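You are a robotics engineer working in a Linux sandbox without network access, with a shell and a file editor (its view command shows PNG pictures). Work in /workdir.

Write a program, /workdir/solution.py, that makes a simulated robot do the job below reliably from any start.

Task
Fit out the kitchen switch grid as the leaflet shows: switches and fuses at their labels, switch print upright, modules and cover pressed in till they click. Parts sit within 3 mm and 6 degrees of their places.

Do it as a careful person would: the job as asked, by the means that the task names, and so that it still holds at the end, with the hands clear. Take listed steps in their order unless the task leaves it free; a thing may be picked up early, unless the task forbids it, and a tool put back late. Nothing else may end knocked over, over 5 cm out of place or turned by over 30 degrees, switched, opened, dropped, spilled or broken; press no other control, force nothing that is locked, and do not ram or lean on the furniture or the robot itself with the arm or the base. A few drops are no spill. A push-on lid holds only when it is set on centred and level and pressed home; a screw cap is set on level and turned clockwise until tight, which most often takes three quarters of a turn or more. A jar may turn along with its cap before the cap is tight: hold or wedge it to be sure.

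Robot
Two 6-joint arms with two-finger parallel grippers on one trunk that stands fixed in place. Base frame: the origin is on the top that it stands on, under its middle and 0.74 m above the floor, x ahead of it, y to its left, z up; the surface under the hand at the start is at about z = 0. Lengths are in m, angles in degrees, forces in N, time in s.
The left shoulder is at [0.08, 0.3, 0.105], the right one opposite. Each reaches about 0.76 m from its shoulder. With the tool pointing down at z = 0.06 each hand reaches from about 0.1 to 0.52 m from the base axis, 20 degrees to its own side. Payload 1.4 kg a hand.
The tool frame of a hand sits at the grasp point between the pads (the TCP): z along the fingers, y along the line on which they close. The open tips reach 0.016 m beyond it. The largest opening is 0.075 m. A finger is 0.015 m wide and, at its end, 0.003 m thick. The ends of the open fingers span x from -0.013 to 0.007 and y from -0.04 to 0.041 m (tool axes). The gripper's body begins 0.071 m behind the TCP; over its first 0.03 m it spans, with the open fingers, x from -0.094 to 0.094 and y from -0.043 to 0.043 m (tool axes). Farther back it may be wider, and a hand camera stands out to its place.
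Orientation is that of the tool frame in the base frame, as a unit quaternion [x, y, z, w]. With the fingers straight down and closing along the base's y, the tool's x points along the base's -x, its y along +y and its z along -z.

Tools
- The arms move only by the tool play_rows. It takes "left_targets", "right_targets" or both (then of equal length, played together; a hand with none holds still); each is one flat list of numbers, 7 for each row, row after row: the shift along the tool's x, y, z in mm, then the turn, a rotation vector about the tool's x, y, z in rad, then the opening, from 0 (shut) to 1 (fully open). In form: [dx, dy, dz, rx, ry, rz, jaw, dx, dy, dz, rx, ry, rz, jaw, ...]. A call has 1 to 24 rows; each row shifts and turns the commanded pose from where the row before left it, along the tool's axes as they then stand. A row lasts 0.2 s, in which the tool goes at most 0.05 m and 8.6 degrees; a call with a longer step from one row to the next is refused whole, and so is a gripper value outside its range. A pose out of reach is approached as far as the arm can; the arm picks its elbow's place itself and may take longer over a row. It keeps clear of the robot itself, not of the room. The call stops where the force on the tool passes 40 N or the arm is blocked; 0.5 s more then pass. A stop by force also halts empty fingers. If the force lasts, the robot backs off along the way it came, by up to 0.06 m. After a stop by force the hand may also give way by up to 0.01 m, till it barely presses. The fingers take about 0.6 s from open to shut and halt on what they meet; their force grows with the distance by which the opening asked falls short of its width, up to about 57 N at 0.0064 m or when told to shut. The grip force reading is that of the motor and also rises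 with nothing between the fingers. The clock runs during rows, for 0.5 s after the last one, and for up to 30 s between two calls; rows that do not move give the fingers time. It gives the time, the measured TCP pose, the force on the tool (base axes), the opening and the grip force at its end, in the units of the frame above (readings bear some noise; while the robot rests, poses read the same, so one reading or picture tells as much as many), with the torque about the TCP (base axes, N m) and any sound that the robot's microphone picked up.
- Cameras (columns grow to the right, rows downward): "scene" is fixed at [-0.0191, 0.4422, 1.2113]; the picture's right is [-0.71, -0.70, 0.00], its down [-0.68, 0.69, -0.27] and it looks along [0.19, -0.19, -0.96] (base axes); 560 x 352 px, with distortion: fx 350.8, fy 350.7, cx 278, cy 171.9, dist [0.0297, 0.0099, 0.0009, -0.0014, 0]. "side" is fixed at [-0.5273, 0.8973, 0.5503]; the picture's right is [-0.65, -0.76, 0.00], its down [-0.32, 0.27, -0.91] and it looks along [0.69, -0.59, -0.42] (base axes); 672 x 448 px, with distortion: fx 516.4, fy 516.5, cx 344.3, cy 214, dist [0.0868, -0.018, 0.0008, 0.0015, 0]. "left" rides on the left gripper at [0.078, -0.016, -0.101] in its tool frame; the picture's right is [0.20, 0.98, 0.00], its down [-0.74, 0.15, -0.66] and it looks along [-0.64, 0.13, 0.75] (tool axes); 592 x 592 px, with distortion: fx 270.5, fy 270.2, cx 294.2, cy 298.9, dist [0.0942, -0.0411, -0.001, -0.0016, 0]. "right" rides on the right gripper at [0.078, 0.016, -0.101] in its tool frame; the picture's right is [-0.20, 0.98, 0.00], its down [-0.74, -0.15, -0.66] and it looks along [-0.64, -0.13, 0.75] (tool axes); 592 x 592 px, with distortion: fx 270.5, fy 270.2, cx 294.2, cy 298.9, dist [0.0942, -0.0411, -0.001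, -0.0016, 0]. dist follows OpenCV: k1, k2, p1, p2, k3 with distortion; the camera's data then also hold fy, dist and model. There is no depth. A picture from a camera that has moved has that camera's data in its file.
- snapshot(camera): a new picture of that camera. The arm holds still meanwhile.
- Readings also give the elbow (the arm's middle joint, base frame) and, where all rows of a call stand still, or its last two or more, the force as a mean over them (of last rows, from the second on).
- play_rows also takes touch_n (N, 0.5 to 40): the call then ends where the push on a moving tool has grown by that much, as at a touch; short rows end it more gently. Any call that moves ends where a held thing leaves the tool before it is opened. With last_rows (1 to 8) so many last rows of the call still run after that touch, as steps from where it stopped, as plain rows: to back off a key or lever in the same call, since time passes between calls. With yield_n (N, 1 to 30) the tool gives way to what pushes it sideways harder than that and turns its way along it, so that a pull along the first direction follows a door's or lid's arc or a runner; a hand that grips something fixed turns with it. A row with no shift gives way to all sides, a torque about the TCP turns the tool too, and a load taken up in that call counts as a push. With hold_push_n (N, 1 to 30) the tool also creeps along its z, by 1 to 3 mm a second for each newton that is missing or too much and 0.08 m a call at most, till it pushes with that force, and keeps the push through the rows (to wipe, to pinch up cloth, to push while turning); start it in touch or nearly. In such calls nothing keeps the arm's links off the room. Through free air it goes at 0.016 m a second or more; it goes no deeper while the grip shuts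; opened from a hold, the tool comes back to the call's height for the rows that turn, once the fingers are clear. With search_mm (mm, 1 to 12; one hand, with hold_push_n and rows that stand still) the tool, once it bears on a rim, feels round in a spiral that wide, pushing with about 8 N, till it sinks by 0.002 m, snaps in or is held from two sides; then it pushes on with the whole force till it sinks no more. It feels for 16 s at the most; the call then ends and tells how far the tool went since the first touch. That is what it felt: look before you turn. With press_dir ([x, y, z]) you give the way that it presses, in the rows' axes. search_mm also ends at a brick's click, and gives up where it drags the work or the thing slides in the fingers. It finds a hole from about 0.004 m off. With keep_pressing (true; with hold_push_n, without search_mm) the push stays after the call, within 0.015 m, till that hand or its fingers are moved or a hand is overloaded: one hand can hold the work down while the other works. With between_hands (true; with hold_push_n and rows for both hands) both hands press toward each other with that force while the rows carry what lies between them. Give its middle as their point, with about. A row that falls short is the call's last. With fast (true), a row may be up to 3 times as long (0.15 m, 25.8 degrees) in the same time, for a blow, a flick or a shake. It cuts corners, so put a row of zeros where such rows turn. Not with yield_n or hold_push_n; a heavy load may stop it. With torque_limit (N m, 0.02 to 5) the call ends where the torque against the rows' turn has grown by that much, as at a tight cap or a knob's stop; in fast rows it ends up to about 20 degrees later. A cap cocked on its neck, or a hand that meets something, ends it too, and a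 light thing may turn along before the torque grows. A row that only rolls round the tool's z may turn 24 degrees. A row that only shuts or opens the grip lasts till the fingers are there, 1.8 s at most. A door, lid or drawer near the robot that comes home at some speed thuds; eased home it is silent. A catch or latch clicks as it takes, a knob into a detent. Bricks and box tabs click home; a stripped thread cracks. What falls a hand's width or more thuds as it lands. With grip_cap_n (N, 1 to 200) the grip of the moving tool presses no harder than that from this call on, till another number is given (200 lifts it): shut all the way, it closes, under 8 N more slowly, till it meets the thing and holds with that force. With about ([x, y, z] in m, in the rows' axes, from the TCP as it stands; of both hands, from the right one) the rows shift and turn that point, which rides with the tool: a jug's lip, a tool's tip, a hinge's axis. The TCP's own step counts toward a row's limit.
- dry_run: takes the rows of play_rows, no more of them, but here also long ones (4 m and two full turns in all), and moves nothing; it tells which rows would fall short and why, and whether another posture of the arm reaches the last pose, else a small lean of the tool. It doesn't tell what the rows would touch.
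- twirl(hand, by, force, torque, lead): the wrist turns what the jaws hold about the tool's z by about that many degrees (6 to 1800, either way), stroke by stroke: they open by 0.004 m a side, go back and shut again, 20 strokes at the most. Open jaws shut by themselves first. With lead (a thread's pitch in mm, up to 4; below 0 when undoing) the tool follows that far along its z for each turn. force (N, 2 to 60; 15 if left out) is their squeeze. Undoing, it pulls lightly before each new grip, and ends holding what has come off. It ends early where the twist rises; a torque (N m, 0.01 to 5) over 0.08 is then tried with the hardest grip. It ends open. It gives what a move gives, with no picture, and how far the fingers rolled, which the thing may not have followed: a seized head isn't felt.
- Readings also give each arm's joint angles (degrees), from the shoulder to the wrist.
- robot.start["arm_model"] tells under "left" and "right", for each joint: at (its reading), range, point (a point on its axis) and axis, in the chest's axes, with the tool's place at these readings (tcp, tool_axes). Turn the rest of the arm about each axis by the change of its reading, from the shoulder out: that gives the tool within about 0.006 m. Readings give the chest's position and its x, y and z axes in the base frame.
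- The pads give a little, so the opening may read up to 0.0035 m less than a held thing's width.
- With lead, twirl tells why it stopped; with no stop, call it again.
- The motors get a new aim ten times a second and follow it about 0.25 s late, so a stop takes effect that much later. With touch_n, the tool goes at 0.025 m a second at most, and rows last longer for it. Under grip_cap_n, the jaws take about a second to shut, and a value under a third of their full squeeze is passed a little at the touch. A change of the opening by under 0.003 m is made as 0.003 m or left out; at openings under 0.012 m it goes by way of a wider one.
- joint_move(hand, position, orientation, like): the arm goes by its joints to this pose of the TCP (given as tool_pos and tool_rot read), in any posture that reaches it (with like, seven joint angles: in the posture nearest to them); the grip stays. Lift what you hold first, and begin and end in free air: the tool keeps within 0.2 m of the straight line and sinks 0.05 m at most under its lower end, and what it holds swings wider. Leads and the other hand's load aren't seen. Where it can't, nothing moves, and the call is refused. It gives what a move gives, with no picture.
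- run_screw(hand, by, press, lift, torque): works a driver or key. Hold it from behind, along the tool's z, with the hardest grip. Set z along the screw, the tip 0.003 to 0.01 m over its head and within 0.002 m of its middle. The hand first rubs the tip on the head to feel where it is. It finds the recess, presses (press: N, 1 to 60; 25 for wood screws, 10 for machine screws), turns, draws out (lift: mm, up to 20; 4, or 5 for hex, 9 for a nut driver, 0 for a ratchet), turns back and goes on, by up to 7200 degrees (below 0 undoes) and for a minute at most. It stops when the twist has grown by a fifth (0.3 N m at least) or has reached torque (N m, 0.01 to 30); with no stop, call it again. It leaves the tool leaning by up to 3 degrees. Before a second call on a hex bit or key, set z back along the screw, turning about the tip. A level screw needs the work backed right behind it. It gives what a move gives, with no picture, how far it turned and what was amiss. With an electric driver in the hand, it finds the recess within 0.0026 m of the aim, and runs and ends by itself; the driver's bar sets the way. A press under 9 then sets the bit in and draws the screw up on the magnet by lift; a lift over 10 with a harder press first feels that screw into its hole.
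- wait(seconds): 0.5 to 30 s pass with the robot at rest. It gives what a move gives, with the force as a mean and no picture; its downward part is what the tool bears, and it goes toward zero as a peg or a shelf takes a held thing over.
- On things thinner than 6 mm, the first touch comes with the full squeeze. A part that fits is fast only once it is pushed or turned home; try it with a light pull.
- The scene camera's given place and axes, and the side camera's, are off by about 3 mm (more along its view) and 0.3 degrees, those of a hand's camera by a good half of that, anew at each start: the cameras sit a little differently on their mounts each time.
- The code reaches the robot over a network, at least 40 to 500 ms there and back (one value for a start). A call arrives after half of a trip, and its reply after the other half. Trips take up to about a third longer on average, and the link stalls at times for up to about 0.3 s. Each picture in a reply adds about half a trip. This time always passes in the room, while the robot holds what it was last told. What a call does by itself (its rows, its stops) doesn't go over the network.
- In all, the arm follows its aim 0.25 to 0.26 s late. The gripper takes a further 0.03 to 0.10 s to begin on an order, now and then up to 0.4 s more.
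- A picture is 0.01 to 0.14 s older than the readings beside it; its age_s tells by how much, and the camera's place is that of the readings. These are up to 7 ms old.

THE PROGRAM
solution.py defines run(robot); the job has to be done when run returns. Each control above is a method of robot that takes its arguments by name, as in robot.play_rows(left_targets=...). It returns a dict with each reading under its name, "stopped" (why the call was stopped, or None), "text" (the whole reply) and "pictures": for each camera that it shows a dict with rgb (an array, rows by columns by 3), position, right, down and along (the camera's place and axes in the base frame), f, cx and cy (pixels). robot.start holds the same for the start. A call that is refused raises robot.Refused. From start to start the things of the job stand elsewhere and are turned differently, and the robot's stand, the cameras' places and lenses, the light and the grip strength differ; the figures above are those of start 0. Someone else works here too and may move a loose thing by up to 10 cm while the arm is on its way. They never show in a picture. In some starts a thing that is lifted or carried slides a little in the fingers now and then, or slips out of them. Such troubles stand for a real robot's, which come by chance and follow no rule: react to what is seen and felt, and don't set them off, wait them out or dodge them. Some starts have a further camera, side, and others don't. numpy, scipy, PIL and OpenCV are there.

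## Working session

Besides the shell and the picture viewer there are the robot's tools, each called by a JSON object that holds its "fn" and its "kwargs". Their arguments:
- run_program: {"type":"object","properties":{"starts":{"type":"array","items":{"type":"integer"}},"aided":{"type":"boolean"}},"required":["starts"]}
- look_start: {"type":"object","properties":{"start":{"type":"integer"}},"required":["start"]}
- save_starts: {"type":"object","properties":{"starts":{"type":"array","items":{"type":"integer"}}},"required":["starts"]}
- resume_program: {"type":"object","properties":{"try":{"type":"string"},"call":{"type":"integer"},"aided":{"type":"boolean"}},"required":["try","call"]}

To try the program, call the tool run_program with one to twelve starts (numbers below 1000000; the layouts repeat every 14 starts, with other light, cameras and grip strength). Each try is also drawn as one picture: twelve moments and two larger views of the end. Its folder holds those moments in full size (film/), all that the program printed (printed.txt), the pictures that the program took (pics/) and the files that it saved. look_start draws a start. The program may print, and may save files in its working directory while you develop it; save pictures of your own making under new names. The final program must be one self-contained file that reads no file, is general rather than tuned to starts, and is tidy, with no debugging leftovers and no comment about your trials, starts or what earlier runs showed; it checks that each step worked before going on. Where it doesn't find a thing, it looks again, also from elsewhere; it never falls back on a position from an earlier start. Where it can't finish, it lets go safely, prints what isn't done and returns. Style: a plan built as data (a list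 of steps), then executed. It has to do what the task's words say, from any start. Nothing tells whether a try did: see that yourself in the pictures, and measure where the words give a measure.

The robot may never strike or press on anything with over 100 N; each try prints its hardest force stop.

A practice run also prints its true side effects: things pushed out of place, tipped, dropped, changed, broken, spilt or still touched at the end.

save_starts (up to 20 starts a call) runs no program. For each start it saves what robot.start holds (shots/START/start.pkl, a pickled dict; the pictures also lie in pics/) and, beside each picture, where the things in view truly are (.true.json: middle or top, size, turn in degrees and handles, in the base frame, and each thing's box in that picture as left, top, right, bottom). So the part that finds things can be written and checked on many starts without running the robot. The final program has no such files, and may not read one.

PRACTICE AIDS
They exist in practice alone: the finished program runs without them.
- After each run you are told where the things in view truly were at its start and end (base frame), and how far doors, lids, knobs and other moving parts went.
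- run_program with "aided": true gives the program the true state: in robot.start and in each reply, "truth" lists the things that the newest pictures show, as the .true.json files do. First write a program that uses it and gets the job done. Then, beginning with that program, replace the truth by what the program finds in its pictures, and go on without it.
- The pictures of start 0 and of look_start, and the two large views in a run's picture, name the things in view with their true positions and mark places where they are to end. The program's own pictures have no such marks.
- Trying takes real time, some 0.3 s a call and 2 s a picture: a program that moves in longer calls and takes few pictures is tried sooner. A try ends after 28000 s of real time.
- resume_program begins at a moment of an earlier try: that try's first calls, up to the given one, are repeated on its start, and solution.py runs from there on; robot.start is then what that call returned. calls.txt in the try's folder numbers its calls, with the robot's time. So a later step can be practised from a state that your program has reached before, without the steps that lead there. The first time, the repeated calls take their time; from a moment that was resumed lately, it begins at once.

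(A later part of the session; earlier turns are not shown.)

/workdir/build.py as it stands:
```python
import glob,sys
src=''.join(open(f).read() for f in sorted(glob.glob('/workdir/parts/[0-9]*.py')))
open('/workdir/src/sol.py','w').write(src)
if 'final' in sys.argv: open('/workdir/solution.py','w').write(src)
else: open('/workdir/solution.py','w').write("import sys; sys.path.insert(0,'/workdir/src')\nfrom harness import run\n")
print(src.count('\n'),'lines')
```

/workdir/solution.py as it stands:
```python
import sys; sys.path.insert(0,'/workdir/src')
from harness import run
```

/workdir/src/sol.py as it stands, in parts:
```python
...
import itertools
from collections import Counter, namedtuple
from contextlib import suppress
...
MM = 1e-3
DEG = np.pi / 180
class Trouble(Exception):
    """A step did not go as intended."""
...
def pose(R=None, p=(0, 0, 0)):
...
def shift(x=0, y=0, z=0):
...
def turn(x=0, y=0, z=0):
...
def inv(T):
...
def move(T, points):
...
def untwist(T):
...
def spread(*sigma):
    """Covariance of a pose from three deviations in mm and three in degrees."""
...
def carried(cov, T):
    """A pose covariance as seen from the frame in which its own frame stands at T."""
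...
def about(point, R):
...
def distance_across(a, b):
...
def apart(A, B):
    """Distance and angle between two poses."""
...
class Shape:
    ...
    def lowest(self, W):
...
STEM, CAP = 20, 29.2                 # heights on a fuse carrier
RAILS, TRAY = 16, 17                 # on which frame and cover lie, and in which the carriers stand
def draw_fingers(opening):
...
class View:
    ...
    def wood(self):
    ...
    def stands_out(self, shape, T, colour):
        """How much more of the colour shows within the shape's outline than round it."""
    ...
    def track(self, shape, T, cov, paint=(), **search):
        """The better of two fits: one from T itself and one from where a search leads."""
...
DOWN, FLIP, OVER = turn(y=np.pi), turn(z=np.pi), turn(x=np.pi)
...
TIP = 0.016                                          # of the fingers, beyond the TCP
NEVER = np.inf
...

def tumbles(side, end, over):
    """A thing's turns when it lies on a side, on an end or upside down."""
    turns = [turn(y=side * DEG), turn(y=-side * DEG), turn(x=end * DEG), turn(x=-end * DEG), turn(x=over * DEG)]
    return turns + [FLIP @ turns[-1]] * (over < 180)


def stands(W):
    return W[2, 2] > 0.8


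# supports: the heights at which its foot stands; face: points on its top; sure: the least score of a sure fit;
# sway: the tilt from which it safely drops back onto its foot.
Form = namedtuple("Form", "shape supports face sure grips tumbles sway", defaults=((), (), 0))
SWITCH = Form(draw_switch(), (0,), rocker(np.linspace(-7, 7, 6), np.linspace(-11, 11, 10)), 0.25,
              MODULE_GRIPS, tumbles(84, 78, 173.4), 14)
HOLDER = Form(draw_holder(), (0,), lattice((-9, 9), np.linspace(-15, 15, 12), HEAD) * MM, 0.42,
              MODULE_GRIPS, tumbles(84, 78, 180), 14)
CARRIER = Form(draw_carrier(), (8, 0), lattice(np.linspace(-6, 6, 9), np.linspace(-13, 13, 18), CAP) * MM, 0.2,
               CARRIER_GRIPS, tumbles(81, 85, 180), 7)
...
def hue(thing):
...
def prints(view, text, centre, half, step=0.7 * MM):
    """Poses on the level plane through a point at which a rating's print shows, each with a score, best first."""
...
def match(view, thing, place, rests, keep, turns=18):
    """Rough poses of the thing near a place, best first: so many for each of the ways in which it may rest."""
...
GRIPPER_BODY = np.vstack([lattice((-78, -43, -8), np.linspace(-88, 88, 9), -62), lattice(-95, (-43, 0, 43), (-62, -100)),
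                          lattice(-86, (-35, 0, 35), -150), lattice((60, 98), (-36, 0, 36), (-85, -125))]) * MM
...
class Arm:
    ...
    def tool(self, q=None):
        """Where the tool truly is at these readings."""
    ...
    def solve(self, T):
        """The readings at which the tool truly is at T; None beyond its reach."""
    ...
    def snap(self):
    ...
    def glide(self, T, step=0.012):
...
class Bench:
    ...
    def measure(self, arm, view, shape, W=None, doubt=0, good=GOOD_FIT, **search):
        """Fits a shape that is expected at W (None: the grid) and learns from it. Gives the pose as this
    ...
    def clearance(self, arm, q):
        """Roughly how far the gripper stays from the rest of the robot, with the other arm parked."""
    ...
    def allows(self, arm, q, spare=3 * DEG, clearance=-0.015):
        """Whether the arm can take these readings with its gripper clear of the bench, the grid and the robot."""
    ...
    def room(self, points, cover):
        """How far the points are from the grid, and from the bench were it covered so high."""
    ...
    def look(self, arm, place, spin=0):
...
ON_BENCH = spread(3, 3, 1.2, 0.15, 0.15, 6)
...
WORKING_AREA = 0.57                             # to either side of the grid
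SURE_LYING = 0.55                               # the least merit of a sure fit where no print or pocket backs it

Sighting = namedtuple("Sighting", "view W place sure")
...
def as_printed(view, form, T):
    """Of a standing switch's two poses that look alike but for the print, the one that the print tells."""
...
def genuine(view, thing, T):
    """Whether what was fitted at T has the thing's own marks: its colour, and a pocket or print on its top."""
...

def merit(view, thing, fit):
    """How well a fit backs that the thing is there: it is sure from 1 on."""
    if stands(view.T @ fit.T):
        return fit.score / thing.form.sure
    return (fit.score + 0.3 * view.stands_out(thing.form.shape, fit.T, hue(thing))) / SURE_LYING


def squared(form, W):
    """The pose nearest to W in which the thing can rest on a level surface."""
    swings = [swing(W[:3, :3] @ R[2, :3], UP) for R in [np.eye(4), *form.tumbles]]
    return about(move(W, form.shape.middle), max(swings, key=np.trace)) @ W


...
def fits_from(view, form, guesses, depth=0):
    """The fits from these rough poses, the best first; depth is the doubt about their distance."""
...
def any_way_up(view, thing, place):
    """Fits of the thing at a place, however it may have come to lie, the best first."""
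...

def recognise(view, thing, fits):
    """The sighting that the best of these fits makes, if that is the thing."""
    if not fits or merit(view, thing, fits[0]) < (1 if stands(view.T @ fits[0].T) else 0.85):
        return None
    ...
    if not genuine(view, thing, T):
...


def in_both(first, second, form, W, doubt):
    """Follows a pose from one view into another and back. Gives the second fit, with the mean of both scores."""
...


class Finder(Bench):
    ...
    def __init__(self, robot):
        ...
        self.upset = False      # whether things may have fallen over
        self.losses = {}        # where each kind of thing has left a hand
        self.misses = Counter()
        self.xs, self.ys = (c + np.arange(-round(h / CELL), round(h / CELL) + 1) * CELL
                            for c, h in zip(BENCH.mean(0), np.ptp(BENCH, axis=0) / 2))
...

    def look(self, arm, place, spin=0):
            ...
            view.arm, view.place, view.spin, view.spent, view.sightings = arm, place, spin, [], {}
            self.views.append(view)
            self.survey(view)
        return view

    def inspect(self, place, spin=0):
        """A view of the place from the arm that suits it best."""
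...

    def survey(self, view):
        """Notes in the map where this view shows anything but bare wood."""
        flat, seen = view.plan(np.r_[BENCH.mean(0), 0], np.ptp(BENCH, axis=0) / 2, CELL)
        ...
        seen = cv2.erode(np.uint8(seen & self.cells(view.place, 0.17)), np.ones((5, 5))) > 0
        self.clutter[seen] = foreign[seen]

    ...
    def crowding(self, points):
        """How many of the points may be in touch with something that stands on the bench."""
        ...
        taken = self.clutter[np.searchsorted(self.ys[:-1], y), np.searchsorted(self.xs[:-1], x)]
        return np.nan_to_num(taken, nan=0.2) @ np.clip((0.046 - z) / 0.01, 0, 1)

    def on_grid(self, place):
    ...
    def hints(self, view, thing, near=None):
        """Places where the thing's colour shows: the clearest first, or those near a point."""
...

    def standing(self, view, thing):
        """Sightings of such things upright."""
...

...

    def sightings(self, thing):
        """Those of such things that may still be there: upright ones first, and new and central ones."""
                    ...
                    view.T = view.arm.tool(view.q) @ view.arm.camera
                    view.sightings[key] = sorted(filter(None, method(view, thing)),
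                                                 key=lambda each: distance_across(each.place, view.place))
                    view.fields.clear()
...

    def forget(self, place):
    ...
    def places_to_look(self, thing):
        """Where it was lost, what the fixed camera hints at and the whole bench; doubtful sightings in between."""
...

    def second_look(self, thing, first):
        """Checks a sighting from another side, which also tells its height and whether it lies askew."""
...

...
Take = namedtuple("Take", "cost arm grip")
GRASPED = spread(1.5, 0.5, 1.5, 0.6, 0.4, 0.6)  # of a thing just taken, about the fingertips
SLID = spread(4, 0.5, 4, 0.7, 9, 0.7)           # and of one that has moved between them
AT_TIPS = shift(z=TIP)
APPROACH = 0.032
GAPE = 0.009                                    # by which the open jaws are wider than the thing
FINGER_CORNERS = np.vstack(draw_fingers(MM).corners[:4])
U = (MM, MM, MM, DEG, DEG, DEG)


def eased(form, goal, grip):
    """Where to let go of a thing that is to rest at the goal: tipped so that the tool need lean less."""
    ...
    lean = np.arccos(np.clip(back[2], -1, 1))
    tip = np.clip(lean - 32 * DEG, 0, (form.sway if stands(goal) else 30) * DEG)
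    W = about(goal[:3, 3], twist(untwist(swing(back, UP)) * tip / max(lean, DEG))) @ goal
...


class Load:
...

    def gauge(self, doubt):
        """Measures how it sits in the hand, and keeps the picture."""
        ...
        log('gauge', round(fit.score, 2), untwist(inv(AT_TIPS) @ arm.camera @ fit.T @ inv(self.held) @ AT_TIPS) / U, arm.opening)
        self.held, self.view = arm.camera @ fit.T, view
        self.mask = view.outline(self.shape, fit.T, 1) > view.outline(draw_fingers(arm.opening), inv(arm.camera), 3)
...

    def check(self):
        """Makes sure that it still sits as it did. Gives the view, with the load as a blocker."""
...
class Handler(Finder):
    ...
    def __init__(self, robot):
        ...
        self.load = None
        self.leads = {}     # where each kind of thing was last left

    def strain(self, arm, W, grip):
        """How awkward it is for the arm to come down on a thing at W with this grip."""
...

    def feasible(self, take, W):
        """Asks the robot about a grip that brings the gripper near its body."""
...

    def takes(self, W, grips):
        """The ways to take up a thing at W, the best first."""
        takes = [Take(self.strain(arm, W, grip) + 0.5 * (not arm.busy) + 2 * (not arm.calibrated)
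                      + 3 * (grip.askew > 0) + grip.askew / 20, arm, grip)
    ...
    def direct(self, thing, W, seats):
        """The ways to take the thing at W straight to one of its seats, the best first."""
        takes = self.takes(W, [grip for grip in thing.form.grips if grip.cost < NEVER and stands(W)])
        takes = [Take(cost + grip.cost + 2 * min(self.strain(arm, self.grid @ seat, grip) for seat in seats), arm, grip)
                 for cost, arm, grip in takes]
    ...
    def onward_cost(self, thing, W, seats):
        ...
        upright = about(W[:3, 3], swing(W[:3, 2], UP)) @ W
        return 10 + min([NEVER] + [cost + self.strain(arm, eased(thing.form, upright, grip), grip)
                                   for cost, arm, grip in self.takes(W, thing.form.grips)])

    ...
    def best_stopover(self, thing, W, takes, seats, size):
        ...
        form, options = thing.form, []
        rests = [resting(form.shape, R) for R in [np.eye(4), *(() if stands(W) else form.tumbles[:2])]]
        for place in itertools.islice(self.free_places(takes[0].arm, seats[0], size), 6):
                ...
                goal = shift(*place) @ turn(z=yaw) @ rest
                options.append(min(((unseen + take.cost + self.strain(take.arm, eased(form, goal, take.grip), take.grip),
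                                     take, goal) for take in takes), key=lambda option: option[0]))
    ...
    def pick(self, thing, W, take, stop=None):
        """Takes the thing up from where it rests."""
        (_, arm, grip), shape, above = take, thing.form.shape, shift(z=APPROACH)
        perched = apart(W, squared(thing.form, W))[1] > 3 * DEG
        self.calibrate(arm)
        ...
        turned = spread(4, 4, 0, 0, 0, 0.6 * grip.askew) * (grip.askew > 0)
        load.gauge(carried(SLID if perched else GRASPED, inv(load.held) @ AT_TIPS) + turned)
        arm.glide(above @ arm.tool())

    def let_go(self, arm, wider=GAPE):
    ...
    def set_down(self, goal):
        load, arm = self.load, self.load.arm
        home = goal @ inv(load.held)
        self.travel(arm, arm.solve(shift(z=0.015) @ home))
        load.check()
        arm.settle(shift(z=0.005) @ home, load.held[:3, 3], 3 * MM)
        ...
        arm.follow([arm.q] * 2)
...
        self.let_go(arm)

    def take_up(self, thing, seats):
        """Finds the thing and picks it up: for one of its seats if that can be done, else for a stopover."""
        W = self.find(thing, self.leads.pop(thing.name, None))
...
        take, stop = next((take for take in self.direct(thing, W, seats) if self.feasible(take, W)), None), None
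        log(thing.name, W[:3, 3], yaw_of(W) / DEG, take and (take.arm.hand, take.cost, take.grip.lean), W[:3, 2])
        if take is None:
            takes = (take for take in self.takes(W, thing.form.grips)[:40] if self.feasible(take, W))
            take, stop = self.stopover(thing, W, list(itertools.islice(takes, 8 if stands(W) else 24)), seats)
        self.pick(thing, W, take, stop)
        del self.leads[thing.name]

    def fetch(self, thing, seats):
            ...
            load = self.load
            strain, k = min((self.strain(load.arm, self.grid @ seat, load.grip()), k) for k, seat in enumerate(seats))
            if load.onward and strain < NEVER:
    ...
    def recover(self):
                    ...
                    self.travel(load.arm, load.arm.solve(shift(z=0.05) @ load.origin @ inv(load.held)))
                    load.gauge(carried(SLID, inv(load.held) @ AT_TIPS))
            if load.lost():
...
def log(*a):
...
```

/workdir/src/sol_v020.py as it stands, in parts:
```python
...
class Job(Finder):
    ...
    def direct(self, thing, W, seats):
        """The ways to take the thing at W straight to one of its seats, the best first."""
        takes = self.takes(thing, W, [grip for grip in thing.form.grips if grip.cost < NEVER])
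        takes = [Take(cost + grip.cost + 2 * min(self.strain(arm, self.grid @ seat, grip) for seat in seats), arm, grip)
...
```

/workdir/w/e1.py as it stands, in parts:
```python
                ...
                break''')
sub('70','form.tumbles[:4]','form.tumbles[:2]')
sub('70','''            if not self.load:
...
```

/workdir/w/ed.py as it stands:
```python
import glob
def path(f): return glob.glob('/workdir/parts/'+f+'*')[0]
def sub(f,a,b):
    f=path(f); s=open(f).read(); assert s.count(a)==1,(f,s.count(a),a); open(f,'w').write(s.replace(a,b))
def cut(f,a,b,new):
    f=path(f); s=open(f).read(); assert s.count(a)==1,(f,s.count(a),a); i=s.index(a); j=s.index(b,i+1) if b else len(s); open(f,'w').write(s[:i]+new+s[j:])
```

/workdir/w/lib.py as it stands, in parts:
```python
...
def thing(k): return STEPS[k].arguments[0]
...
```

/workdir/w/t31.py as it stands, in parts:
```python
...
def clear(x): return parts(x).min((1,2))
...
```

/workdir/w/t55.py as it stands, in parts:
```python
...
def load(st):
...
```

View /workdir/w/a.png

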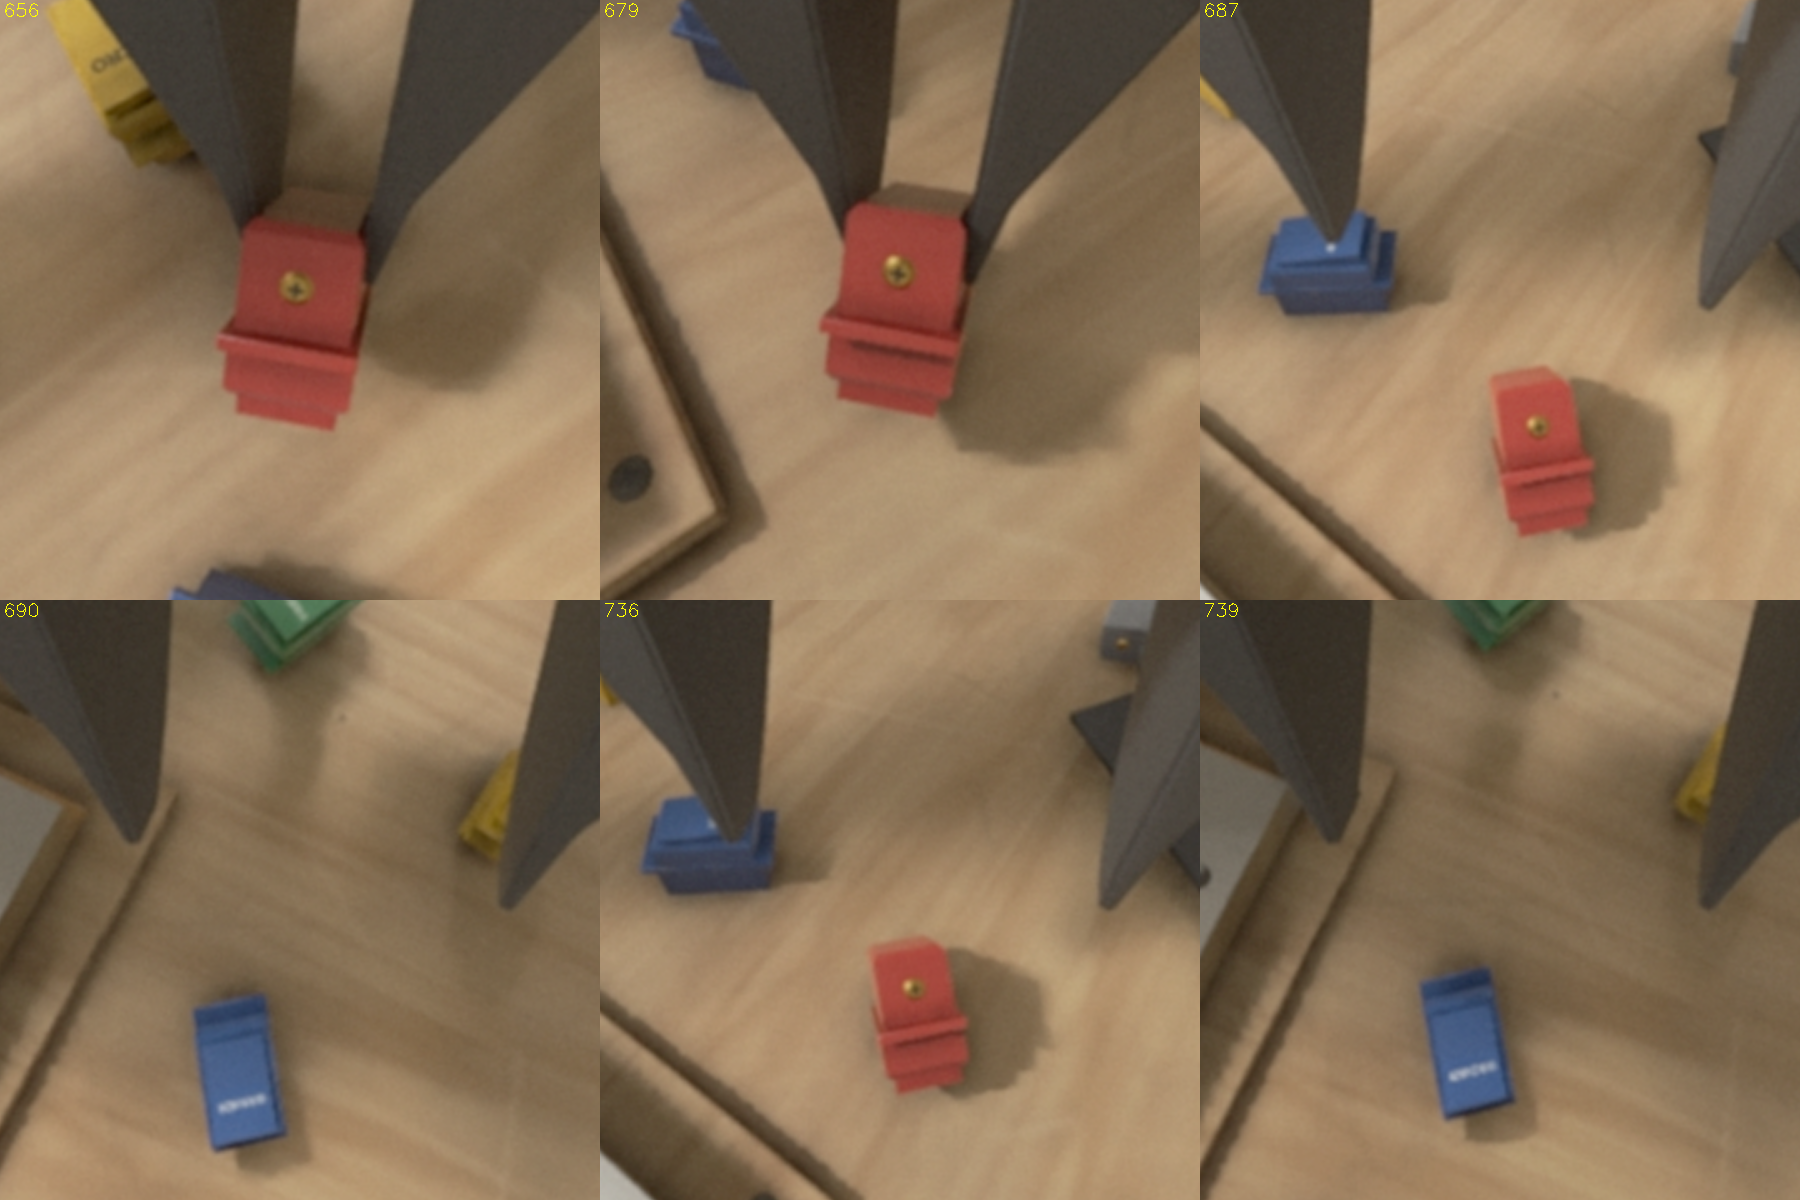

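```bash
cd /workdir/w && cat > e4.py <<'EOF'
from ed import *
cut('40','def tumbles(','def stands(','''def tumbles(side, end, *over):
    """A thing's turns when it lies on a side, on an end or more or less upside down."""
    turns = [turn(y=side * DEG), turn(y=-side * DEG), turn(x=end * DEG), turn(x=-end * DEG)]
    return turns + [R @ turn(x=angle * DEG) for angle in over for R in (np.eye(4), FLIP)[:1 + (angle < 180)]]


''')
sub('40','tumbles(84, 78, 173.4)','tumbles(84, 78, 118, 173.4)')
sub('40','tumbles(84, 78, 180)','tumbles(84, 78, 117, 180)')
sub('65','''SURE_LYING = 0.55                               # the least merit of a sure fit where no print or pocket backs it
''','''SQUARELY, ASKEW = spread(1.5, 1.5, 1, 0.3, 0.3, 4), spread(3, 3, 2, 12, 12, 6)
''')
cut('65','def merit(','def squared(','''def merit(view, thing, fit):
    """How well its edges and its outline alone back that a thing is there: it is sure from 1 on."""
    return (fit.score + 0.3 * view.stands_out(thing.form.shape, fit.T, hue(thing))) / 0.55


''')
cut('65','def recognise(','def in_both(','''def sighting(view, thing, fit, sure):
    """The sighting that a fit makes, if that is the thing."""
    T = as_printed(view, thing.form, fit.T)
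    if genuine(view, thing, T):
        W = squared(thing.form, view.T @ T)
        log('  sighted', view.n, thing.name, move(W, thing.form.shape.middle) / MM, round(np.arccos(W[2, 2].clip(-1, 1)) / DEG), fit.score, sure)
        yield Sighting(view, W, move(W, thing.form.shape.middle), sure)


def tilt(form, W):
    """By how much the thing at W is off the nearest of the ways to rest on a level surface."""
    return apart(W, squared(form, W))[1]


''')
cut('65','    def standing(self','    def sightings(','''    def upright_guesses(self, view, thing):
        """For each place that may hold such a thing upright, the rough poses that it may have there."""
        rests, eye = [shift(z=height * MM) for height in thing.form.supports], view.T[:3, 3]
        if thing.rating:
            for score, P in prints(view, thing.rating, np.r_[view.place[:2], 0.034], 0.25):
                if score > 0.67 and not self.on_grid(P[:3, 3]):
                    along = [(eye[2] - rest[2, 3] - CAP * MM) / (eye[2] - P[2, 3]) for rest in rests]
                    yield [pose(P[:3, :3], (eye + (P[:3, 3] - eye) * s) * (1, 1, 0)) @ rest for s, rest in zip(along, rests)]
        else:
            for place in self.hints(view, thing, view.place)[:10]:
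                yield [find.W for find in match(view, thing, place, rests, 3) if find.colour > 0.15]

    def standing(self, view, thing):
        for guesses in self.upright_guesses(view, thing):
            for fit in fits_from(view, thing.form, guesses)[:1]:
                if fit.score > min(thing.form.sure, 0.36):
                    yield from sighting(view, thing, fit, fit.score > thing.form.sure)

    def fallen(self, view, thing):
        for place in self.hints(view, thing, view.place)[:5]:
            for fit in any_way_up(view, thing, place)[:1]:
                if merit(view, thing, fit) > 0.85:
                    yield from sighting(view, thing, fit, merit(view, thing, fit) > 1)

''')
sub('65','''sorted(filter(None, method(view, thing)),
                                                 key=lambda each: distance_across(each.place, view.place))''','''sorted(method(view, thing), key=lambda each: distance_across(each.place, view.place))''')
cut('65','    def second_look(','',None) if 0 else None
cut('65','    def second_look(',None,'''    def second_look(self, thing, sighted):
        """Checks a sighting from another side, which also tells how high it lies, which way up and whether askew."""
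        form, first, poses = thing.form, sighted.view, [sighted.W]
        for fit in any_way_up(first, thing, sighted.place) if self.upset else ():
            W = squared(form, first.T @ as_printed(first, form, fit.T))
            if len(poses) < 6 and all(apart(W, other)[1] > 10 * DEG for other in poses + [poses[0] @ FLIP] * stands(poses[0])):
                poses.append(W)
        for spin in (80, -80, 40, -40):
            view = self.look(first.arm, first.place, first.spin + spin)
            if view is None:
                continue
            fit = max((in_both(first, view, form, W, SQUARELY) for W in poses),
                      key=lambda fit: fit.score + 0.05 * stands(view.T @ fit.T))
            found = squared(form, view.T @ fit.T)
            drop = min((support * MM - form.shape.lowest(found) for support in (*form.supports, TRAY)), key=abs)
            log('  second', view.n, fit.score, form.shape.lowest(found) / MM, untwist(inv(sighted.W) @ found) / U, found[:3, 2])
            found = shift(z=drop * (abs(drop) < 0.004)) @ found
            for W in (found, *poses[:3]) if self.upset else ():
                askew = in_both(first, view, form, W, ASKEW)
                if askew.score > fit.score + 0.07 and tilt(form, view.T @ askew.T) > 4 * DEG:
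                    fit, found = askew, view.T @ askew.T
                    log('  askew', askew.score, tilt(form, found) / DEG)
            if (fit.score > 0.28 if stands(found) else merit(view, thing, fit) > 0.95) and (
                    not self.upset or genuine(view, thing, fit.T)):
                return found
        return None

    def confirm(self, thing, sighted):
        """The pose of a thing that was sighted in the middle of the newest view; None if it does not hold."""
        if self.upset or thing.form is CARRIER:
            return self.second_look(thing, sighted)
        return self.measure(sighted.view.arm, sighted.view, thing.form.shape, sighted.W, ON_BENCH, good=0.2)

    def find(self, thing):
        """The thing's pose in a new view from close by. Where taking it has failed twice, others are sought first."""
        places, leads = self.places_to_look(thing), self.leads[thing.name]
        spin = (0, 40, -40, 80, -80)[self.misses[thing.name] % 5]
        refuted = [leads.pop()] if len(leads) > 1 and distance_across(*leads[-2:]) < 0.02 else []
        fresh = self.inspect(leads[-1], spin) if leads and not refuted else None
        for _ in range(45):
            best = next((each for each in self.sightings(thing)
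                         if each.sure and all(distance_across(each.place, place) > 0.02 for place in refuted)), None)
            if best is None:
                place = next(places, None)
                if place is None:
                    break
                fresh = self.inspect(place, spin)
            elif best.view is fresh and distance_across(best.place, fresh.place) < 0.04:
                W = self.confirm(thing, best)
                if W is not None:
                    leads.append(move(W, thing.form.shape.middle))
                    return W
                refuted.append(best.place)
            else:
                self.forget(best.place)
                fresh = self.inspect(best.place, spin)
        self.misses[thing.name] += 1
        raise Trouble(f"the {thing.name} is not to be seen")


''')
sub('65','''        self.losses = {}        # where each kind of thing has left a hand
''','''        self.losses = {}        # where each kind of thing has left a hand
        self.leads = defaultdict(list)    # where it was found or put since one was last taken up
''')
sub('10','import Counter, namedtuple','import Counter, defaultdict, namedtuple')
sub('65','''            self.views.append(view)
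            self.survey(view)''','''            self.survey(view, again=bool(self.views) and self.views[-1].place is place)
            self.views.append(view)''')
sub('65','''    def survey(self, view):
        """Notes in the map where this view shows anything but bare wood."""''','''    def survey(self, view, again):
        """Notes in the map where this view shows anything but bare wood, and the last too if it is of the same place."""''')
sub('65','self.clutter[seen] = foreign[seen]','self.clutter[seen] = np.fmin(foreign[seen], self.clutter[seen] if again else 1)')
sub('65','np.clip((0.046 - z) / 0.01, 0, 1)','np.clip((0.048 - z) / 0.01, 0, 1)')

# handler
sub('70','''SLID = spread(4, 0.5, 4, 0.7, 9, 0.7)           # and of one that has moved between them
''','''SLID = spread(4, 0.5, 4, 0.7, 3, 0.7)           # and of one that has moved between them, for each turn tried
''')
sub('70','''FINGER_CORNERS = np.vstack(draw_fingers(MM).corners[:4])
''','''FINGER_CORNERS = np.vstack(draw_fingers(MM).corners[:4])
FINGER_SLOPES = np.array([(-6.4 - 0.83 * back, side * y, 15.3 - back) for back in (20, 30, 42, 56, 73)
                          for side in (-1, 1) for y in (1, 8)]) * MM
''')
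sub('70','''    tip = np.clip(lean - 32 * DEG, 0, (form.sway if stands(goal) else 30) * DEG)''','''    tip = np.clip(lean - 32 * DEG, 0, (30 if abs(goal[2, 0]) > 0.7 else form.sway) * DEG)''')
sub('40','the tilt from which it safely drops back onto its foot.','the tilt from which it safely drops back onto its foot or end.')
sub('70','form.tumbles[:2]','form.tumbles[:4]')
cut('70','    def gauge(self','        self.held, self.view','''    def gauge(self, doubt, turns=(0,)):
        """Measures how it sits in the hand, trying it turned so far between the fingers, and keeps the picture."""
        arm, view = self.arm, self.arm.snap()
        starts = [inv(arm.camera) @ about((0, 0, TIP), turn(y=angle * DEG)) @ self.held for angle in turns]
        fit = max((view.track(self.shape, T, doubt) for T in starts), key=lambda fit: fit.evidence)
        log('gauge', round(fit.score, 2), untwist(inv(AT_TIPS) @ arm.camera @ fit.T @ inv(self.held) @ AT_TIPS) / U, arm.opening)
''')
sub('70','''    def check(self):''','''    def gauge_anew(self):
        self.gauge(carried(SLID, inv(self.held) @ AT_TIPS), range(-36, 37, 6))

    def check(self):''')
sub('70','''        self.leads = {}     # where each kind of thing was last left
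''','''        self.fumbles = []   # poses of the tool in which taking something up or setting it down has failed
''')
cut('70','    def strain(self','    def feasible(','''    def strain(self, arm, thing, W, grip):
        """How awkward it is for the arm to come down on the thing at W with this grip."""
        T, shape = W @ grip.pose, thing.form.shape
        if T[2, 2] > -0.6 or abs(T[2, 1]) > 0.5:
            return NEVER
        fingers, slopes = (move(T, points + np.sign(points) * (0, grip.width / 2 + 0.005, 0))
                           for points in (FINGER_CORNERS, FINGER_SLOPES))
        q = arm.solve(T)
        if (not self.allows(arm, q) or not self.allows(arm, arm.solve(shift(z=0.045) @ T))
                or self.room(fingers, -3 * MM).min() < 1.5 * MM):
            return NEVER
        slopes = slopes[np.linalg.norm((slopes - move(W, shape.middle))[:, :2], axis=1) > shape.radius + 0.005]
        reach = distance_across(T[:3, 3], arm.links.base)
        fumbled = sum(np.less(apart(T, other), (0.015, 12 * DEG)).all() for other in self.fumbles)
        return (8 * (1 + T[2, 2]) + 10 * max(reach - 0.35, 0) + 10 * max(abs(q[5]) - 105 * DEG, 0)
                + 150 * max(0.02 - self.clearance(arm, q), 0) + 3 * fumbled
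                + 1.5 * self.crowding(np.vstack([move(T, GRIPPER_BODY), slopes])))

''')
sub('70','''    def takes(self, W, grips):
        """The ways to take up a thing at W, the best first."""
        takes = [Take(self.strain(arm, W, grip)''','''    def takes(self, thing, W, grips):
        """The ways to take up the thing at W, the best first."""
        takes = [Take(self.strain(arm, thing, W, grip)''')
sub('70','takes = self.takes(W, [grip','takes = self.takes(thing, W, [grip')
sub('70','self.strain(arm, self.grid @ seat, grip) for seat in seats), arm, grip)','self.strain(arm, thing, self.grid @ seat, grip) for seat in seats), arm, grip)')
sub('70','''self.strain(arm, eased(thing.form, upright, grip), grip)
                                   for cost, arm, grip in self.takes(W, thing.form.grips)])''','''self.strain(arm, thing, eased(thing.form, upright, grip), grip)
                                   for cost, arm, grip in self.takes(thing, W, thing.form.grips)])''')
sub('70','self.strain(take.arm, eased(','self.strain(take.arm, thing, eased(')
sub('70','self.takes(W, thing.form.grips)[:40]','self.takes(thing, W, thing.form.grips)[:40]')
sub('70','self.strain(load.arm, self.grid','self.strain(load.arm, thing, self.grid')
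sub('70','perched = apart(W, squared(thing.form, W))[1] > 3 * DEG','perched = tilt(thing.form, W) > 3 * DEG')
sub('70','''        load.gauge(carried(SLID if perched else GRASPED, inv(load.held) @ AT_TIPS) + turned)
        arm.glide(above @ arm.tool())
''','''        load.gauge(carried(GRASPED, inv(load.held) @ AT_TIPS) + turned)
        arm.glide(above @ arm.tool())
        if perched:
            load.gauge_anew()
''')
sub('70','''        home = goal @ inv(load.held)
''','''        home = goal @ inv(load.held)
        self.fumbles.append(home)
''')
sub('70','''        self.leads[load.thing.name] = move(goal, load.shape.middle)
''','''        self.fumbles.pop()
        self.leads[load.thing.name] = [move(goal, load.shape.middle)]
''')
sub('70','''        W = self.find(thing, self.leads.pop(thing.name, None))
        self.leads[thing.name] = move(W, thing.form.shape.middle)
''','''        W = self.find(thing)
''')
sub('70','''        self.pick(thing, W, take, stop)
        del self.leads[thing.name]
''','''        self.fumbles.append(W @ take.grip.pose)
        self.pick(thing, W, take, stop)
        self.fumbles.pop()
        self.leads[thing.name].clear()
''')
sub('70','load.gauge(carried(SLID, inv(load.held) @ AT_TIPS))','load.gauge_anew()')
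EOF
python e4.py; cd ..; python build.py; grep -n "leads" src/sol.py
```

```text
2034 lines
534:        """The better of two fits: one from T itself and one from where a search leads."""
936:            raise Trouble("the way leads out of reach")
1112:            raise Trouble("the way leads out of reach")
1321:        self.leads = defaultdict(list)    # where it was found or put since one was last taken up
1481:        places, leads = self.places_to_look(thing), self.leads[thing.name]
1483:        refuted = [leads.pop()] if len(leads) > 1 and distance_across(*leads[-2:]) < 0.02 else []
1484:        fresh = self.inspect(leads[-1], spin) if leads and not refuted else None
1496:                    leads.append(move(W, thing.form.shape.middle))
1741:        self.leads[load.thing.name] = [move(goal, load.shape.middle)]
1755:        self.leads[thing.name].clear()
```

```bash
cd /workdir; cat cfg.json; cat solution.py; cat build.py; wc -l parts/*.py; ls; ls tries 2>/dev/null | tail
```

```text
{}
import sys; sys.path.insert(0,'/workdir/src')
from harness import run
import glob,sys
src=''.join(open(f).read() for f in sorted(glob.glob('/workdir/parts/[0-9]*.py')))
open('/workdir/src/sol.py','w').write(src)
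if 'final' in sys.argv: open('/workdir/solution.py','w').write(src)
else: open('/workdir/solution.py','w').write("import sys; sys.path.insert(0,'/workdir/src')\nfrom harness import run\n")
print(src.count('\n'),'lines')
   113 parts/10_geometry.py
   204 parts/20_shapes.py
   228 parts/30_vision.py
   184 parts/40_things.py
   238 parts/50_arm.py
   227 parts/60_eyes.py
   311 parts/65_finder.py
   284 parts/70_job.py
   245 parts/80_plan.py
  2034 total
build.py
cfg.json
parts
pics
runs
shots
solution.py
src
start0
w
```

```bash
cd /workdir; cat parts/10*.py parts/20*.py
```

```text
"""Fits out the kitchen switch grid as its leaflet shows.

Parts are found by colour and measured by fitting edge models to the hand cameras' pictures. The same
fits calibrate the arms. Lengths are in m, except the drawings of the things, which are in mm.
"""
import itertools
from collections import Counter, defaultdict, namedtuple
from contextlib import suppress
from functools import cached_property

import cv2
import numpy as np
from scipy.spatial import ConvexHull
from scipy.spatial.transform import Rotation

MM = 1e-3
DEG = np.pi / 180


class Trouble(Exception):
    """A step did not go as intended."""


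# ---------------------------------------------------------------- geometry

def skew(v):
    return np.array([[0, -v[2], v[1]], [v[2], 0, -v[0]], [-v[1], v[0], 0.0]])


def rot(v):
    return cv2.Rodrigues(np.asarray(v, float))[0]


def rotvec(R):
    return Rotation.from_matrix(R).as_rotvec()


def pose(R=None, p=(0, 0, 0)):
    T = np.eye(4)
    T[:3, 3] = p
    if R is not None:
        T[:3, :3] = R
    return T


def shift(x=0, y=0, z=0):
    return pose(p=(x, y, z))


def turn(x=0, y=0, z=0):
    return pose(rot((x, y, z)))


def inv(T):
    return pose(T[:3, :3].T, -T[:3, :3].T @ T[:3, 3])


def move(T, points):
    return np.asarray(points, float) @ T[:3, :3].T + T[:3, 3]


def twist(x):
    return pose(rot(x[3:]), x[:3])


def untwist(T):
    return np.r_[T[:3, 3], rotvec(T[:3, :3])]


def adjoint(T):
    R = T[:3, :3]
    return np.block([[R, skew(T[:3, 3]) @ R], [np.zeros((3, 3)), R]])


def spread(*sigma):
    """Covariance of a pose from three deviations in mm and three in degrees."""
    return np.diag(np.r_[np.array(sigma[:3]) * MM, np.array(sigma[3:]) * DEG] ** 2)


def carried(cov, T):
    """A pose covariance as seen from the frame in which its own frame stands at T."""
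    return adjoint(T) @ cov @ adjoint(T).T


def level(cov, W):
    """A pose covariance along the base's axes, in the frame of a thing at W."""
    return carried(cov, pose(W[:3, :3].T))


def swing(a, b):
    """The least turn that takes one direction to another."""
    axis = np.cross(a, b)
    return turn(*axis / (np.linalg.norm(axis) + 1e-12) * np.arctan2(np.linalg.norm(axis), np.dot(a, b)))


def about(point, R):
    return shift(*point) @ R @ inv(shift(*point))


def distance_across(a, b):
    return np.linalg.norm(np.subtract(a, b)[:2])


def yaw_of(T):
    return np.arctan2(T[1, 0], T[0, 0])


def apart(A, B):
    """Distance and angle between two poses."""
    x = untwist(inv(A) @ B)
    return np.linalg.norm(x[:3]), np.linalg.norm(x[3:])


# ---------------------------------------------------------------- drawings of the things (mm)

def ring(a, b, z, x=0, y=0):
    return [(x - a, y - b, z), (x + a, y - b, z), (x + a, y + b, z), (x - a, y + b, z)]


def lattice(xs, ys, z=0):
    return np.stack(np.meshgrid(xs, ys, z), -1).reshape(-1, 3)


class Shape:
    """Convex solids, which hide what lies behind them, and short pieces of the edges that show."""

    def __init__(self):
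        self.corners, self.solids = [], []
        self.points, self.steps, self.weights = np.zeros((0, 3)), np.zeros((0, 3)), np.zeros(0)

    def line(self, a, b, weight=1.0, piece=3.0):
        a, b = np.array(a, float), np.array(b, float)
        n = max(1, round(np.linalg.norm(b - a) / piece))
        self.points = np.vstack([self.points, (a + np.outer((np.arange(n) + 0.5) / n, b - a)) * MM])
        self.steps = np.vstack([self.steps, np.tile((b - a) * MM / n, (n, 1))])
        self.weights = np.r_[self.weights, [weight] * n]

    def loop(self, points, weight=1.0):
        for a, b in zip(points, points[1:] + points[:1]):
            self.line(a, b, weight)

    def solid(self, points):
        points = np.array(points, float) * MM
        self.corners.append(points)
        self.solids.append(np.unique(ConvexHull(points).equations.round(7), axis=0))

    def block(self, low, top, weights=(1, 1, 1)):
        """A solid between two rings; weights are those of its lower, upright and upper edges."""
        self.solid(low + top)
        if weights[0]:
            self.loop(low, weights[0])
        for a, b in zip(low, top) if weights[1] else ():
            self.line(a, b, weights[1])
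        if weights[2]:
            self.loop(top, weights[2])

    def plus(self, other, T, weight=1.0):
        both = Shape()
        both.corners = self.corners + [move(T, c) for c in other.corners]
        both.solids = self.solids + other.placed(T)
        both.points = np.vstack([self.points, move(T, other.points)])
        both.steps = np.vstack([self.steps, other.steps @ T[:3, :3].T])
        both.weights = np.r_[self.weights, other.weights * weight]
        return both

    def placed(self, T):
        return [planes @ inv(T) for planes in self.solids]

    @cached_property
    def hull(self):
        return np.vstack(self.corners)

    @cached_property
    def middle(self):
        return (self.hull.min(0) + self.hull.max(0)) / 2

    @cached_property
    def radius(self):
        return np.linalg.norm(np.ptp(self.hull[:, :2], axis=0)) / 2

    @cached_property
    def top(self):
        return self.hull[:, 2].max()

    def lowest(self, W):
        return move(W, self.hull)[:, 2].min()


PITCH, ROW = 26, 34                  # the grid's slots
GRID_TOP = 44                        # over the bench
BODY, FLANGE, HEAD = 20, 22.5, 34    # heights on a module
STEM, CAP = 20, 29.2                 # heights on a fuse carrier
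RAILS, TRAY = 16, 17                 # on which frame and cover lie, and in which the carriers stand


def draw_fingers(opening):
    s = Shape()
    for side in (1, -1):
        def at(*points):
            return [(x, side * (y + opening / 2 / MM), z) for x, y, z in points]
        tip = at((5.9, 0, 16), (5.9, 3, 16), (-6.4, 3, 15.3), (-6.4, 0, 15.3))
        knee = at((6.2, 1, -11.3), (6.2, 7.7, -11.3), (-28.6, 7.7, -11.3), (-28.6, 1, -11.3))
        root = at((6.8, 2.6, -58), (6.8, 26.5, -58), (-67.5, 26.5, -58), (-67.5, 2.6, -58))
        back, belly = at((6.5, 18.5, -38), (-52.5, 2.1, -40))
        s.solid(tip + knee)
        s.solid(knee + root)
        s.line(tip[0], tip[1], 3, piece=1.5)
        for a, b in ((tip[0], tip[3]), (tip[1], knee[1]), (knee[1], back), (tip[3], belly)):
            s.line(a, b, piece=1.5)
    s.solid(ring(40, 90, -56, -25) + ring(40, 90, -150, -25))
    return s


def draw_grid():
    """Origin in the middle of the top; x runs along the rows as the labels read, y towards the switches."""
    s = Shape()
    half_x, half_y, slot_x, slot_y, lead, deep = 100, 70, 10.93, 19.4, 1.12, 1.66
    for a, b in zip(ring(half_x, half_y, 0), ring(half_x, half_y, -30)):
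        s.line(a, b, 0.5)
    s.loop(ring(half_x, half_y, 0))
    s.loop(ring(half_x, half_y, -30), 0.2)
    s.solid(ring(half_x, half_y, -3) + ring(half_x, half_y, -30))
    columns = (np.arange(6) - 2.5) * PITCH
    xs = [-half_x] + [x + d for x in columns for d in (-slot_x, slot_x)] + [half_x]
    ys = [-half_y] + [y + d for y in (-ROW, ROW) for d in (-slot_y, slot_y)] + [half_y]
    walls = [(x0, x1, -half_y, half_y) for x0, x1 in zip(xs[::2], xs[1::2])]
    walls += [(-half_x, half_x, y0, y1) for y0, y1 in zip(ys[::2], ys[1::2])]
    for x0, x1, y0, y1 in walls:
        a, b, x, y = (x1 - x0) / 2, (y1 - y0) / 2, (x0 + x1) / 2, (y0 + y1) / 2
        s.solid(ring(a - lead, b - lead, 0, x, y) + ring(a, b, -deep, x, y) + ring(a, b, -30, x, y))
    for x in columns:
        for y in (-ROW, ROW):
            s.loop(ring(slot_x, slot_y, -deep, x, y), 0.7)
            s.loop(ring(slot_x + lead, slot_y + lead, 0, x, y), 0.3)
        s.loop(ring(12.06, 5.05, 0.25, x, 5.45))
    s.line((-78, -10.5, 0.25), (78, -10.5, 0.25))
    for side in (-1, 1):
        s.line((78 * side, -10.5, 0.25), (78 * side, 0, 0.25))
        for y in (-ROW, ROW):
            s.loop([(89 * side + 4 * np.cos(a), y + 4 * np.sin(a), 0) for a in np.arange(8) * np.pi / 4])
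    return s


def draw_module():
    s = Shape()
    s.block(ring(10.4, 19.1, 0), ring(10.4, 19.1, BODY), (1, 1, 0))
    s.block(ring(12.45, 23, BODY), ring(12.45, 23, FLANGE))
    return s


def draw_switch():
    """The rocker's raised, printed half lies towards y."""
    s = draw_module()
    s.block(ring(11.7, 17.2, FLANGE), ring(11.7, 17.2, HEAD - 1.3), (0.2, 1, 0.6))
    s.block(ring(11.7, 17.2, HEAD - 1.3), ring(10.4, 15.9, HEAD), (0, 0, 0.6))
    s.block(ring(9.4, 14.2, HEAD), ring(9.4, 14.2, 35.5)[:2] + ring(9.4, 14.2, 38.8)[2:], (0.2, 1, 1))
    return s


def draw_holder():
    s = draw_module()
    s.block(ring(11.7, 17.2, FLANGE), ring(11.7, 17.2, HEAD), (0.2, 1, 1))
    s.solids.pop()
    s.solid(ring(11.7, 17.2, FLANGE) + ring(11.7, 17.2, HEAD - 2))
    for side in (-1, 1):
        s.solid(ring(2.65, 17.2, HEAD, 9.05 * side) + ring(3.15, 17.2, HEAD - 1.4, 8.55 * side))
        s.solid(ring(11.7, 1.05, HEAD, 0, 16.15 * side) + ring(11.7, 1.7, HEAD - 1.4, 0, 15.5 * side))
    s.loop(ring(5.4, 13.8, HEAD - 1.4))
    s.loop(ring(6.4, 15.1, HEAD), 0.5)
    return s


def draw_carrier():
    s = Shape()
    s.block(ring(4.85, 13.58, 0), ring(4.85, 13.58, STEM), (1, 1, 0))
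    s.block(ring(7.62, 15.3, STEM), ring(7.62, 15.3, CAP))
    for x in (-4.85, 4.85):
        s.loop([(x, -12.5, 3.5), (x, 12.5, 3.5), (x, 12.5, 9.9), (x, -12.5, 9.9)])
        for y in (-7.12, 7.12):
            s.line((x, y, 3.5), (x, y, 9.9))
    return s


# Each letter's advance and strokes, in hundredths of the type size.
LETTERS = {
    "1": (56, [(9, 52), (30, 65), (30, 5)], [(8, 5), (51, 5)]),
    "3": (56, [(10, 53), (17, 63), (28, 65), (40, 61), (42, 50), (35, 39), (23, 36), (37, 33), (45, 22), (41, 9), (28, 4),
               (15, 7), (9, 19)]),
    "5": (56, [(47, 64), (16, 64), (13, 35), (22, 41), (33, 41), (44, 33), (46, 20), (40, 8), (27, 4), (16, 7), (10, 17)]),
    "A": (72, [(9, 2), (36, 66), (63, 2)], [(18, 23), (54, 23)]),
    " ": (24,),
}


def draw_rating(text):
    """The strokes of the print on a fuse carrier's cap, along its y."""
    starts = np.cumsum([0] + [LETTERS[letter][0] for letter in text])
    size = min(0.133, 22.6 / starts[-1]) * MM
    return [np.array([(35 - y, x + start - starts[-1] / 2, 0) for x, y in stroke]) * size
            for letter, start in zip(text, starts) for stroke in LETTERS[letter][1:]]


def draw_plate(half_x, half_y, thick):
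    s = Shape()
    window_x, window_y = 77.8, 17.8
    for a, b, y in ((half_x, half_y, 0), (window_x, window_y, ROW), (window_x, window_y, -ROW)):
        s.loop(ring(a, b, thick, 0, y))
        s.loop(ring(a, b, 0, 0, y), 0.7)
    bars = [(half_x, ROW - window_y, 0, 0)]
    for side in (-1, 1):
        bars.append((half_x, (half_y - ROW - window_y) / 2, 0, side * (half_y + ROW + window_y) / 2))
        bars.append(((half_x - window_x) / 2, half_y, side * (half_x + window_x) / 2, 0))
    for a, b, x, y in bars:
        s.solid(ring(a, b, 0, x, y) + ring(a, b, thick, x, y))
    return s
```

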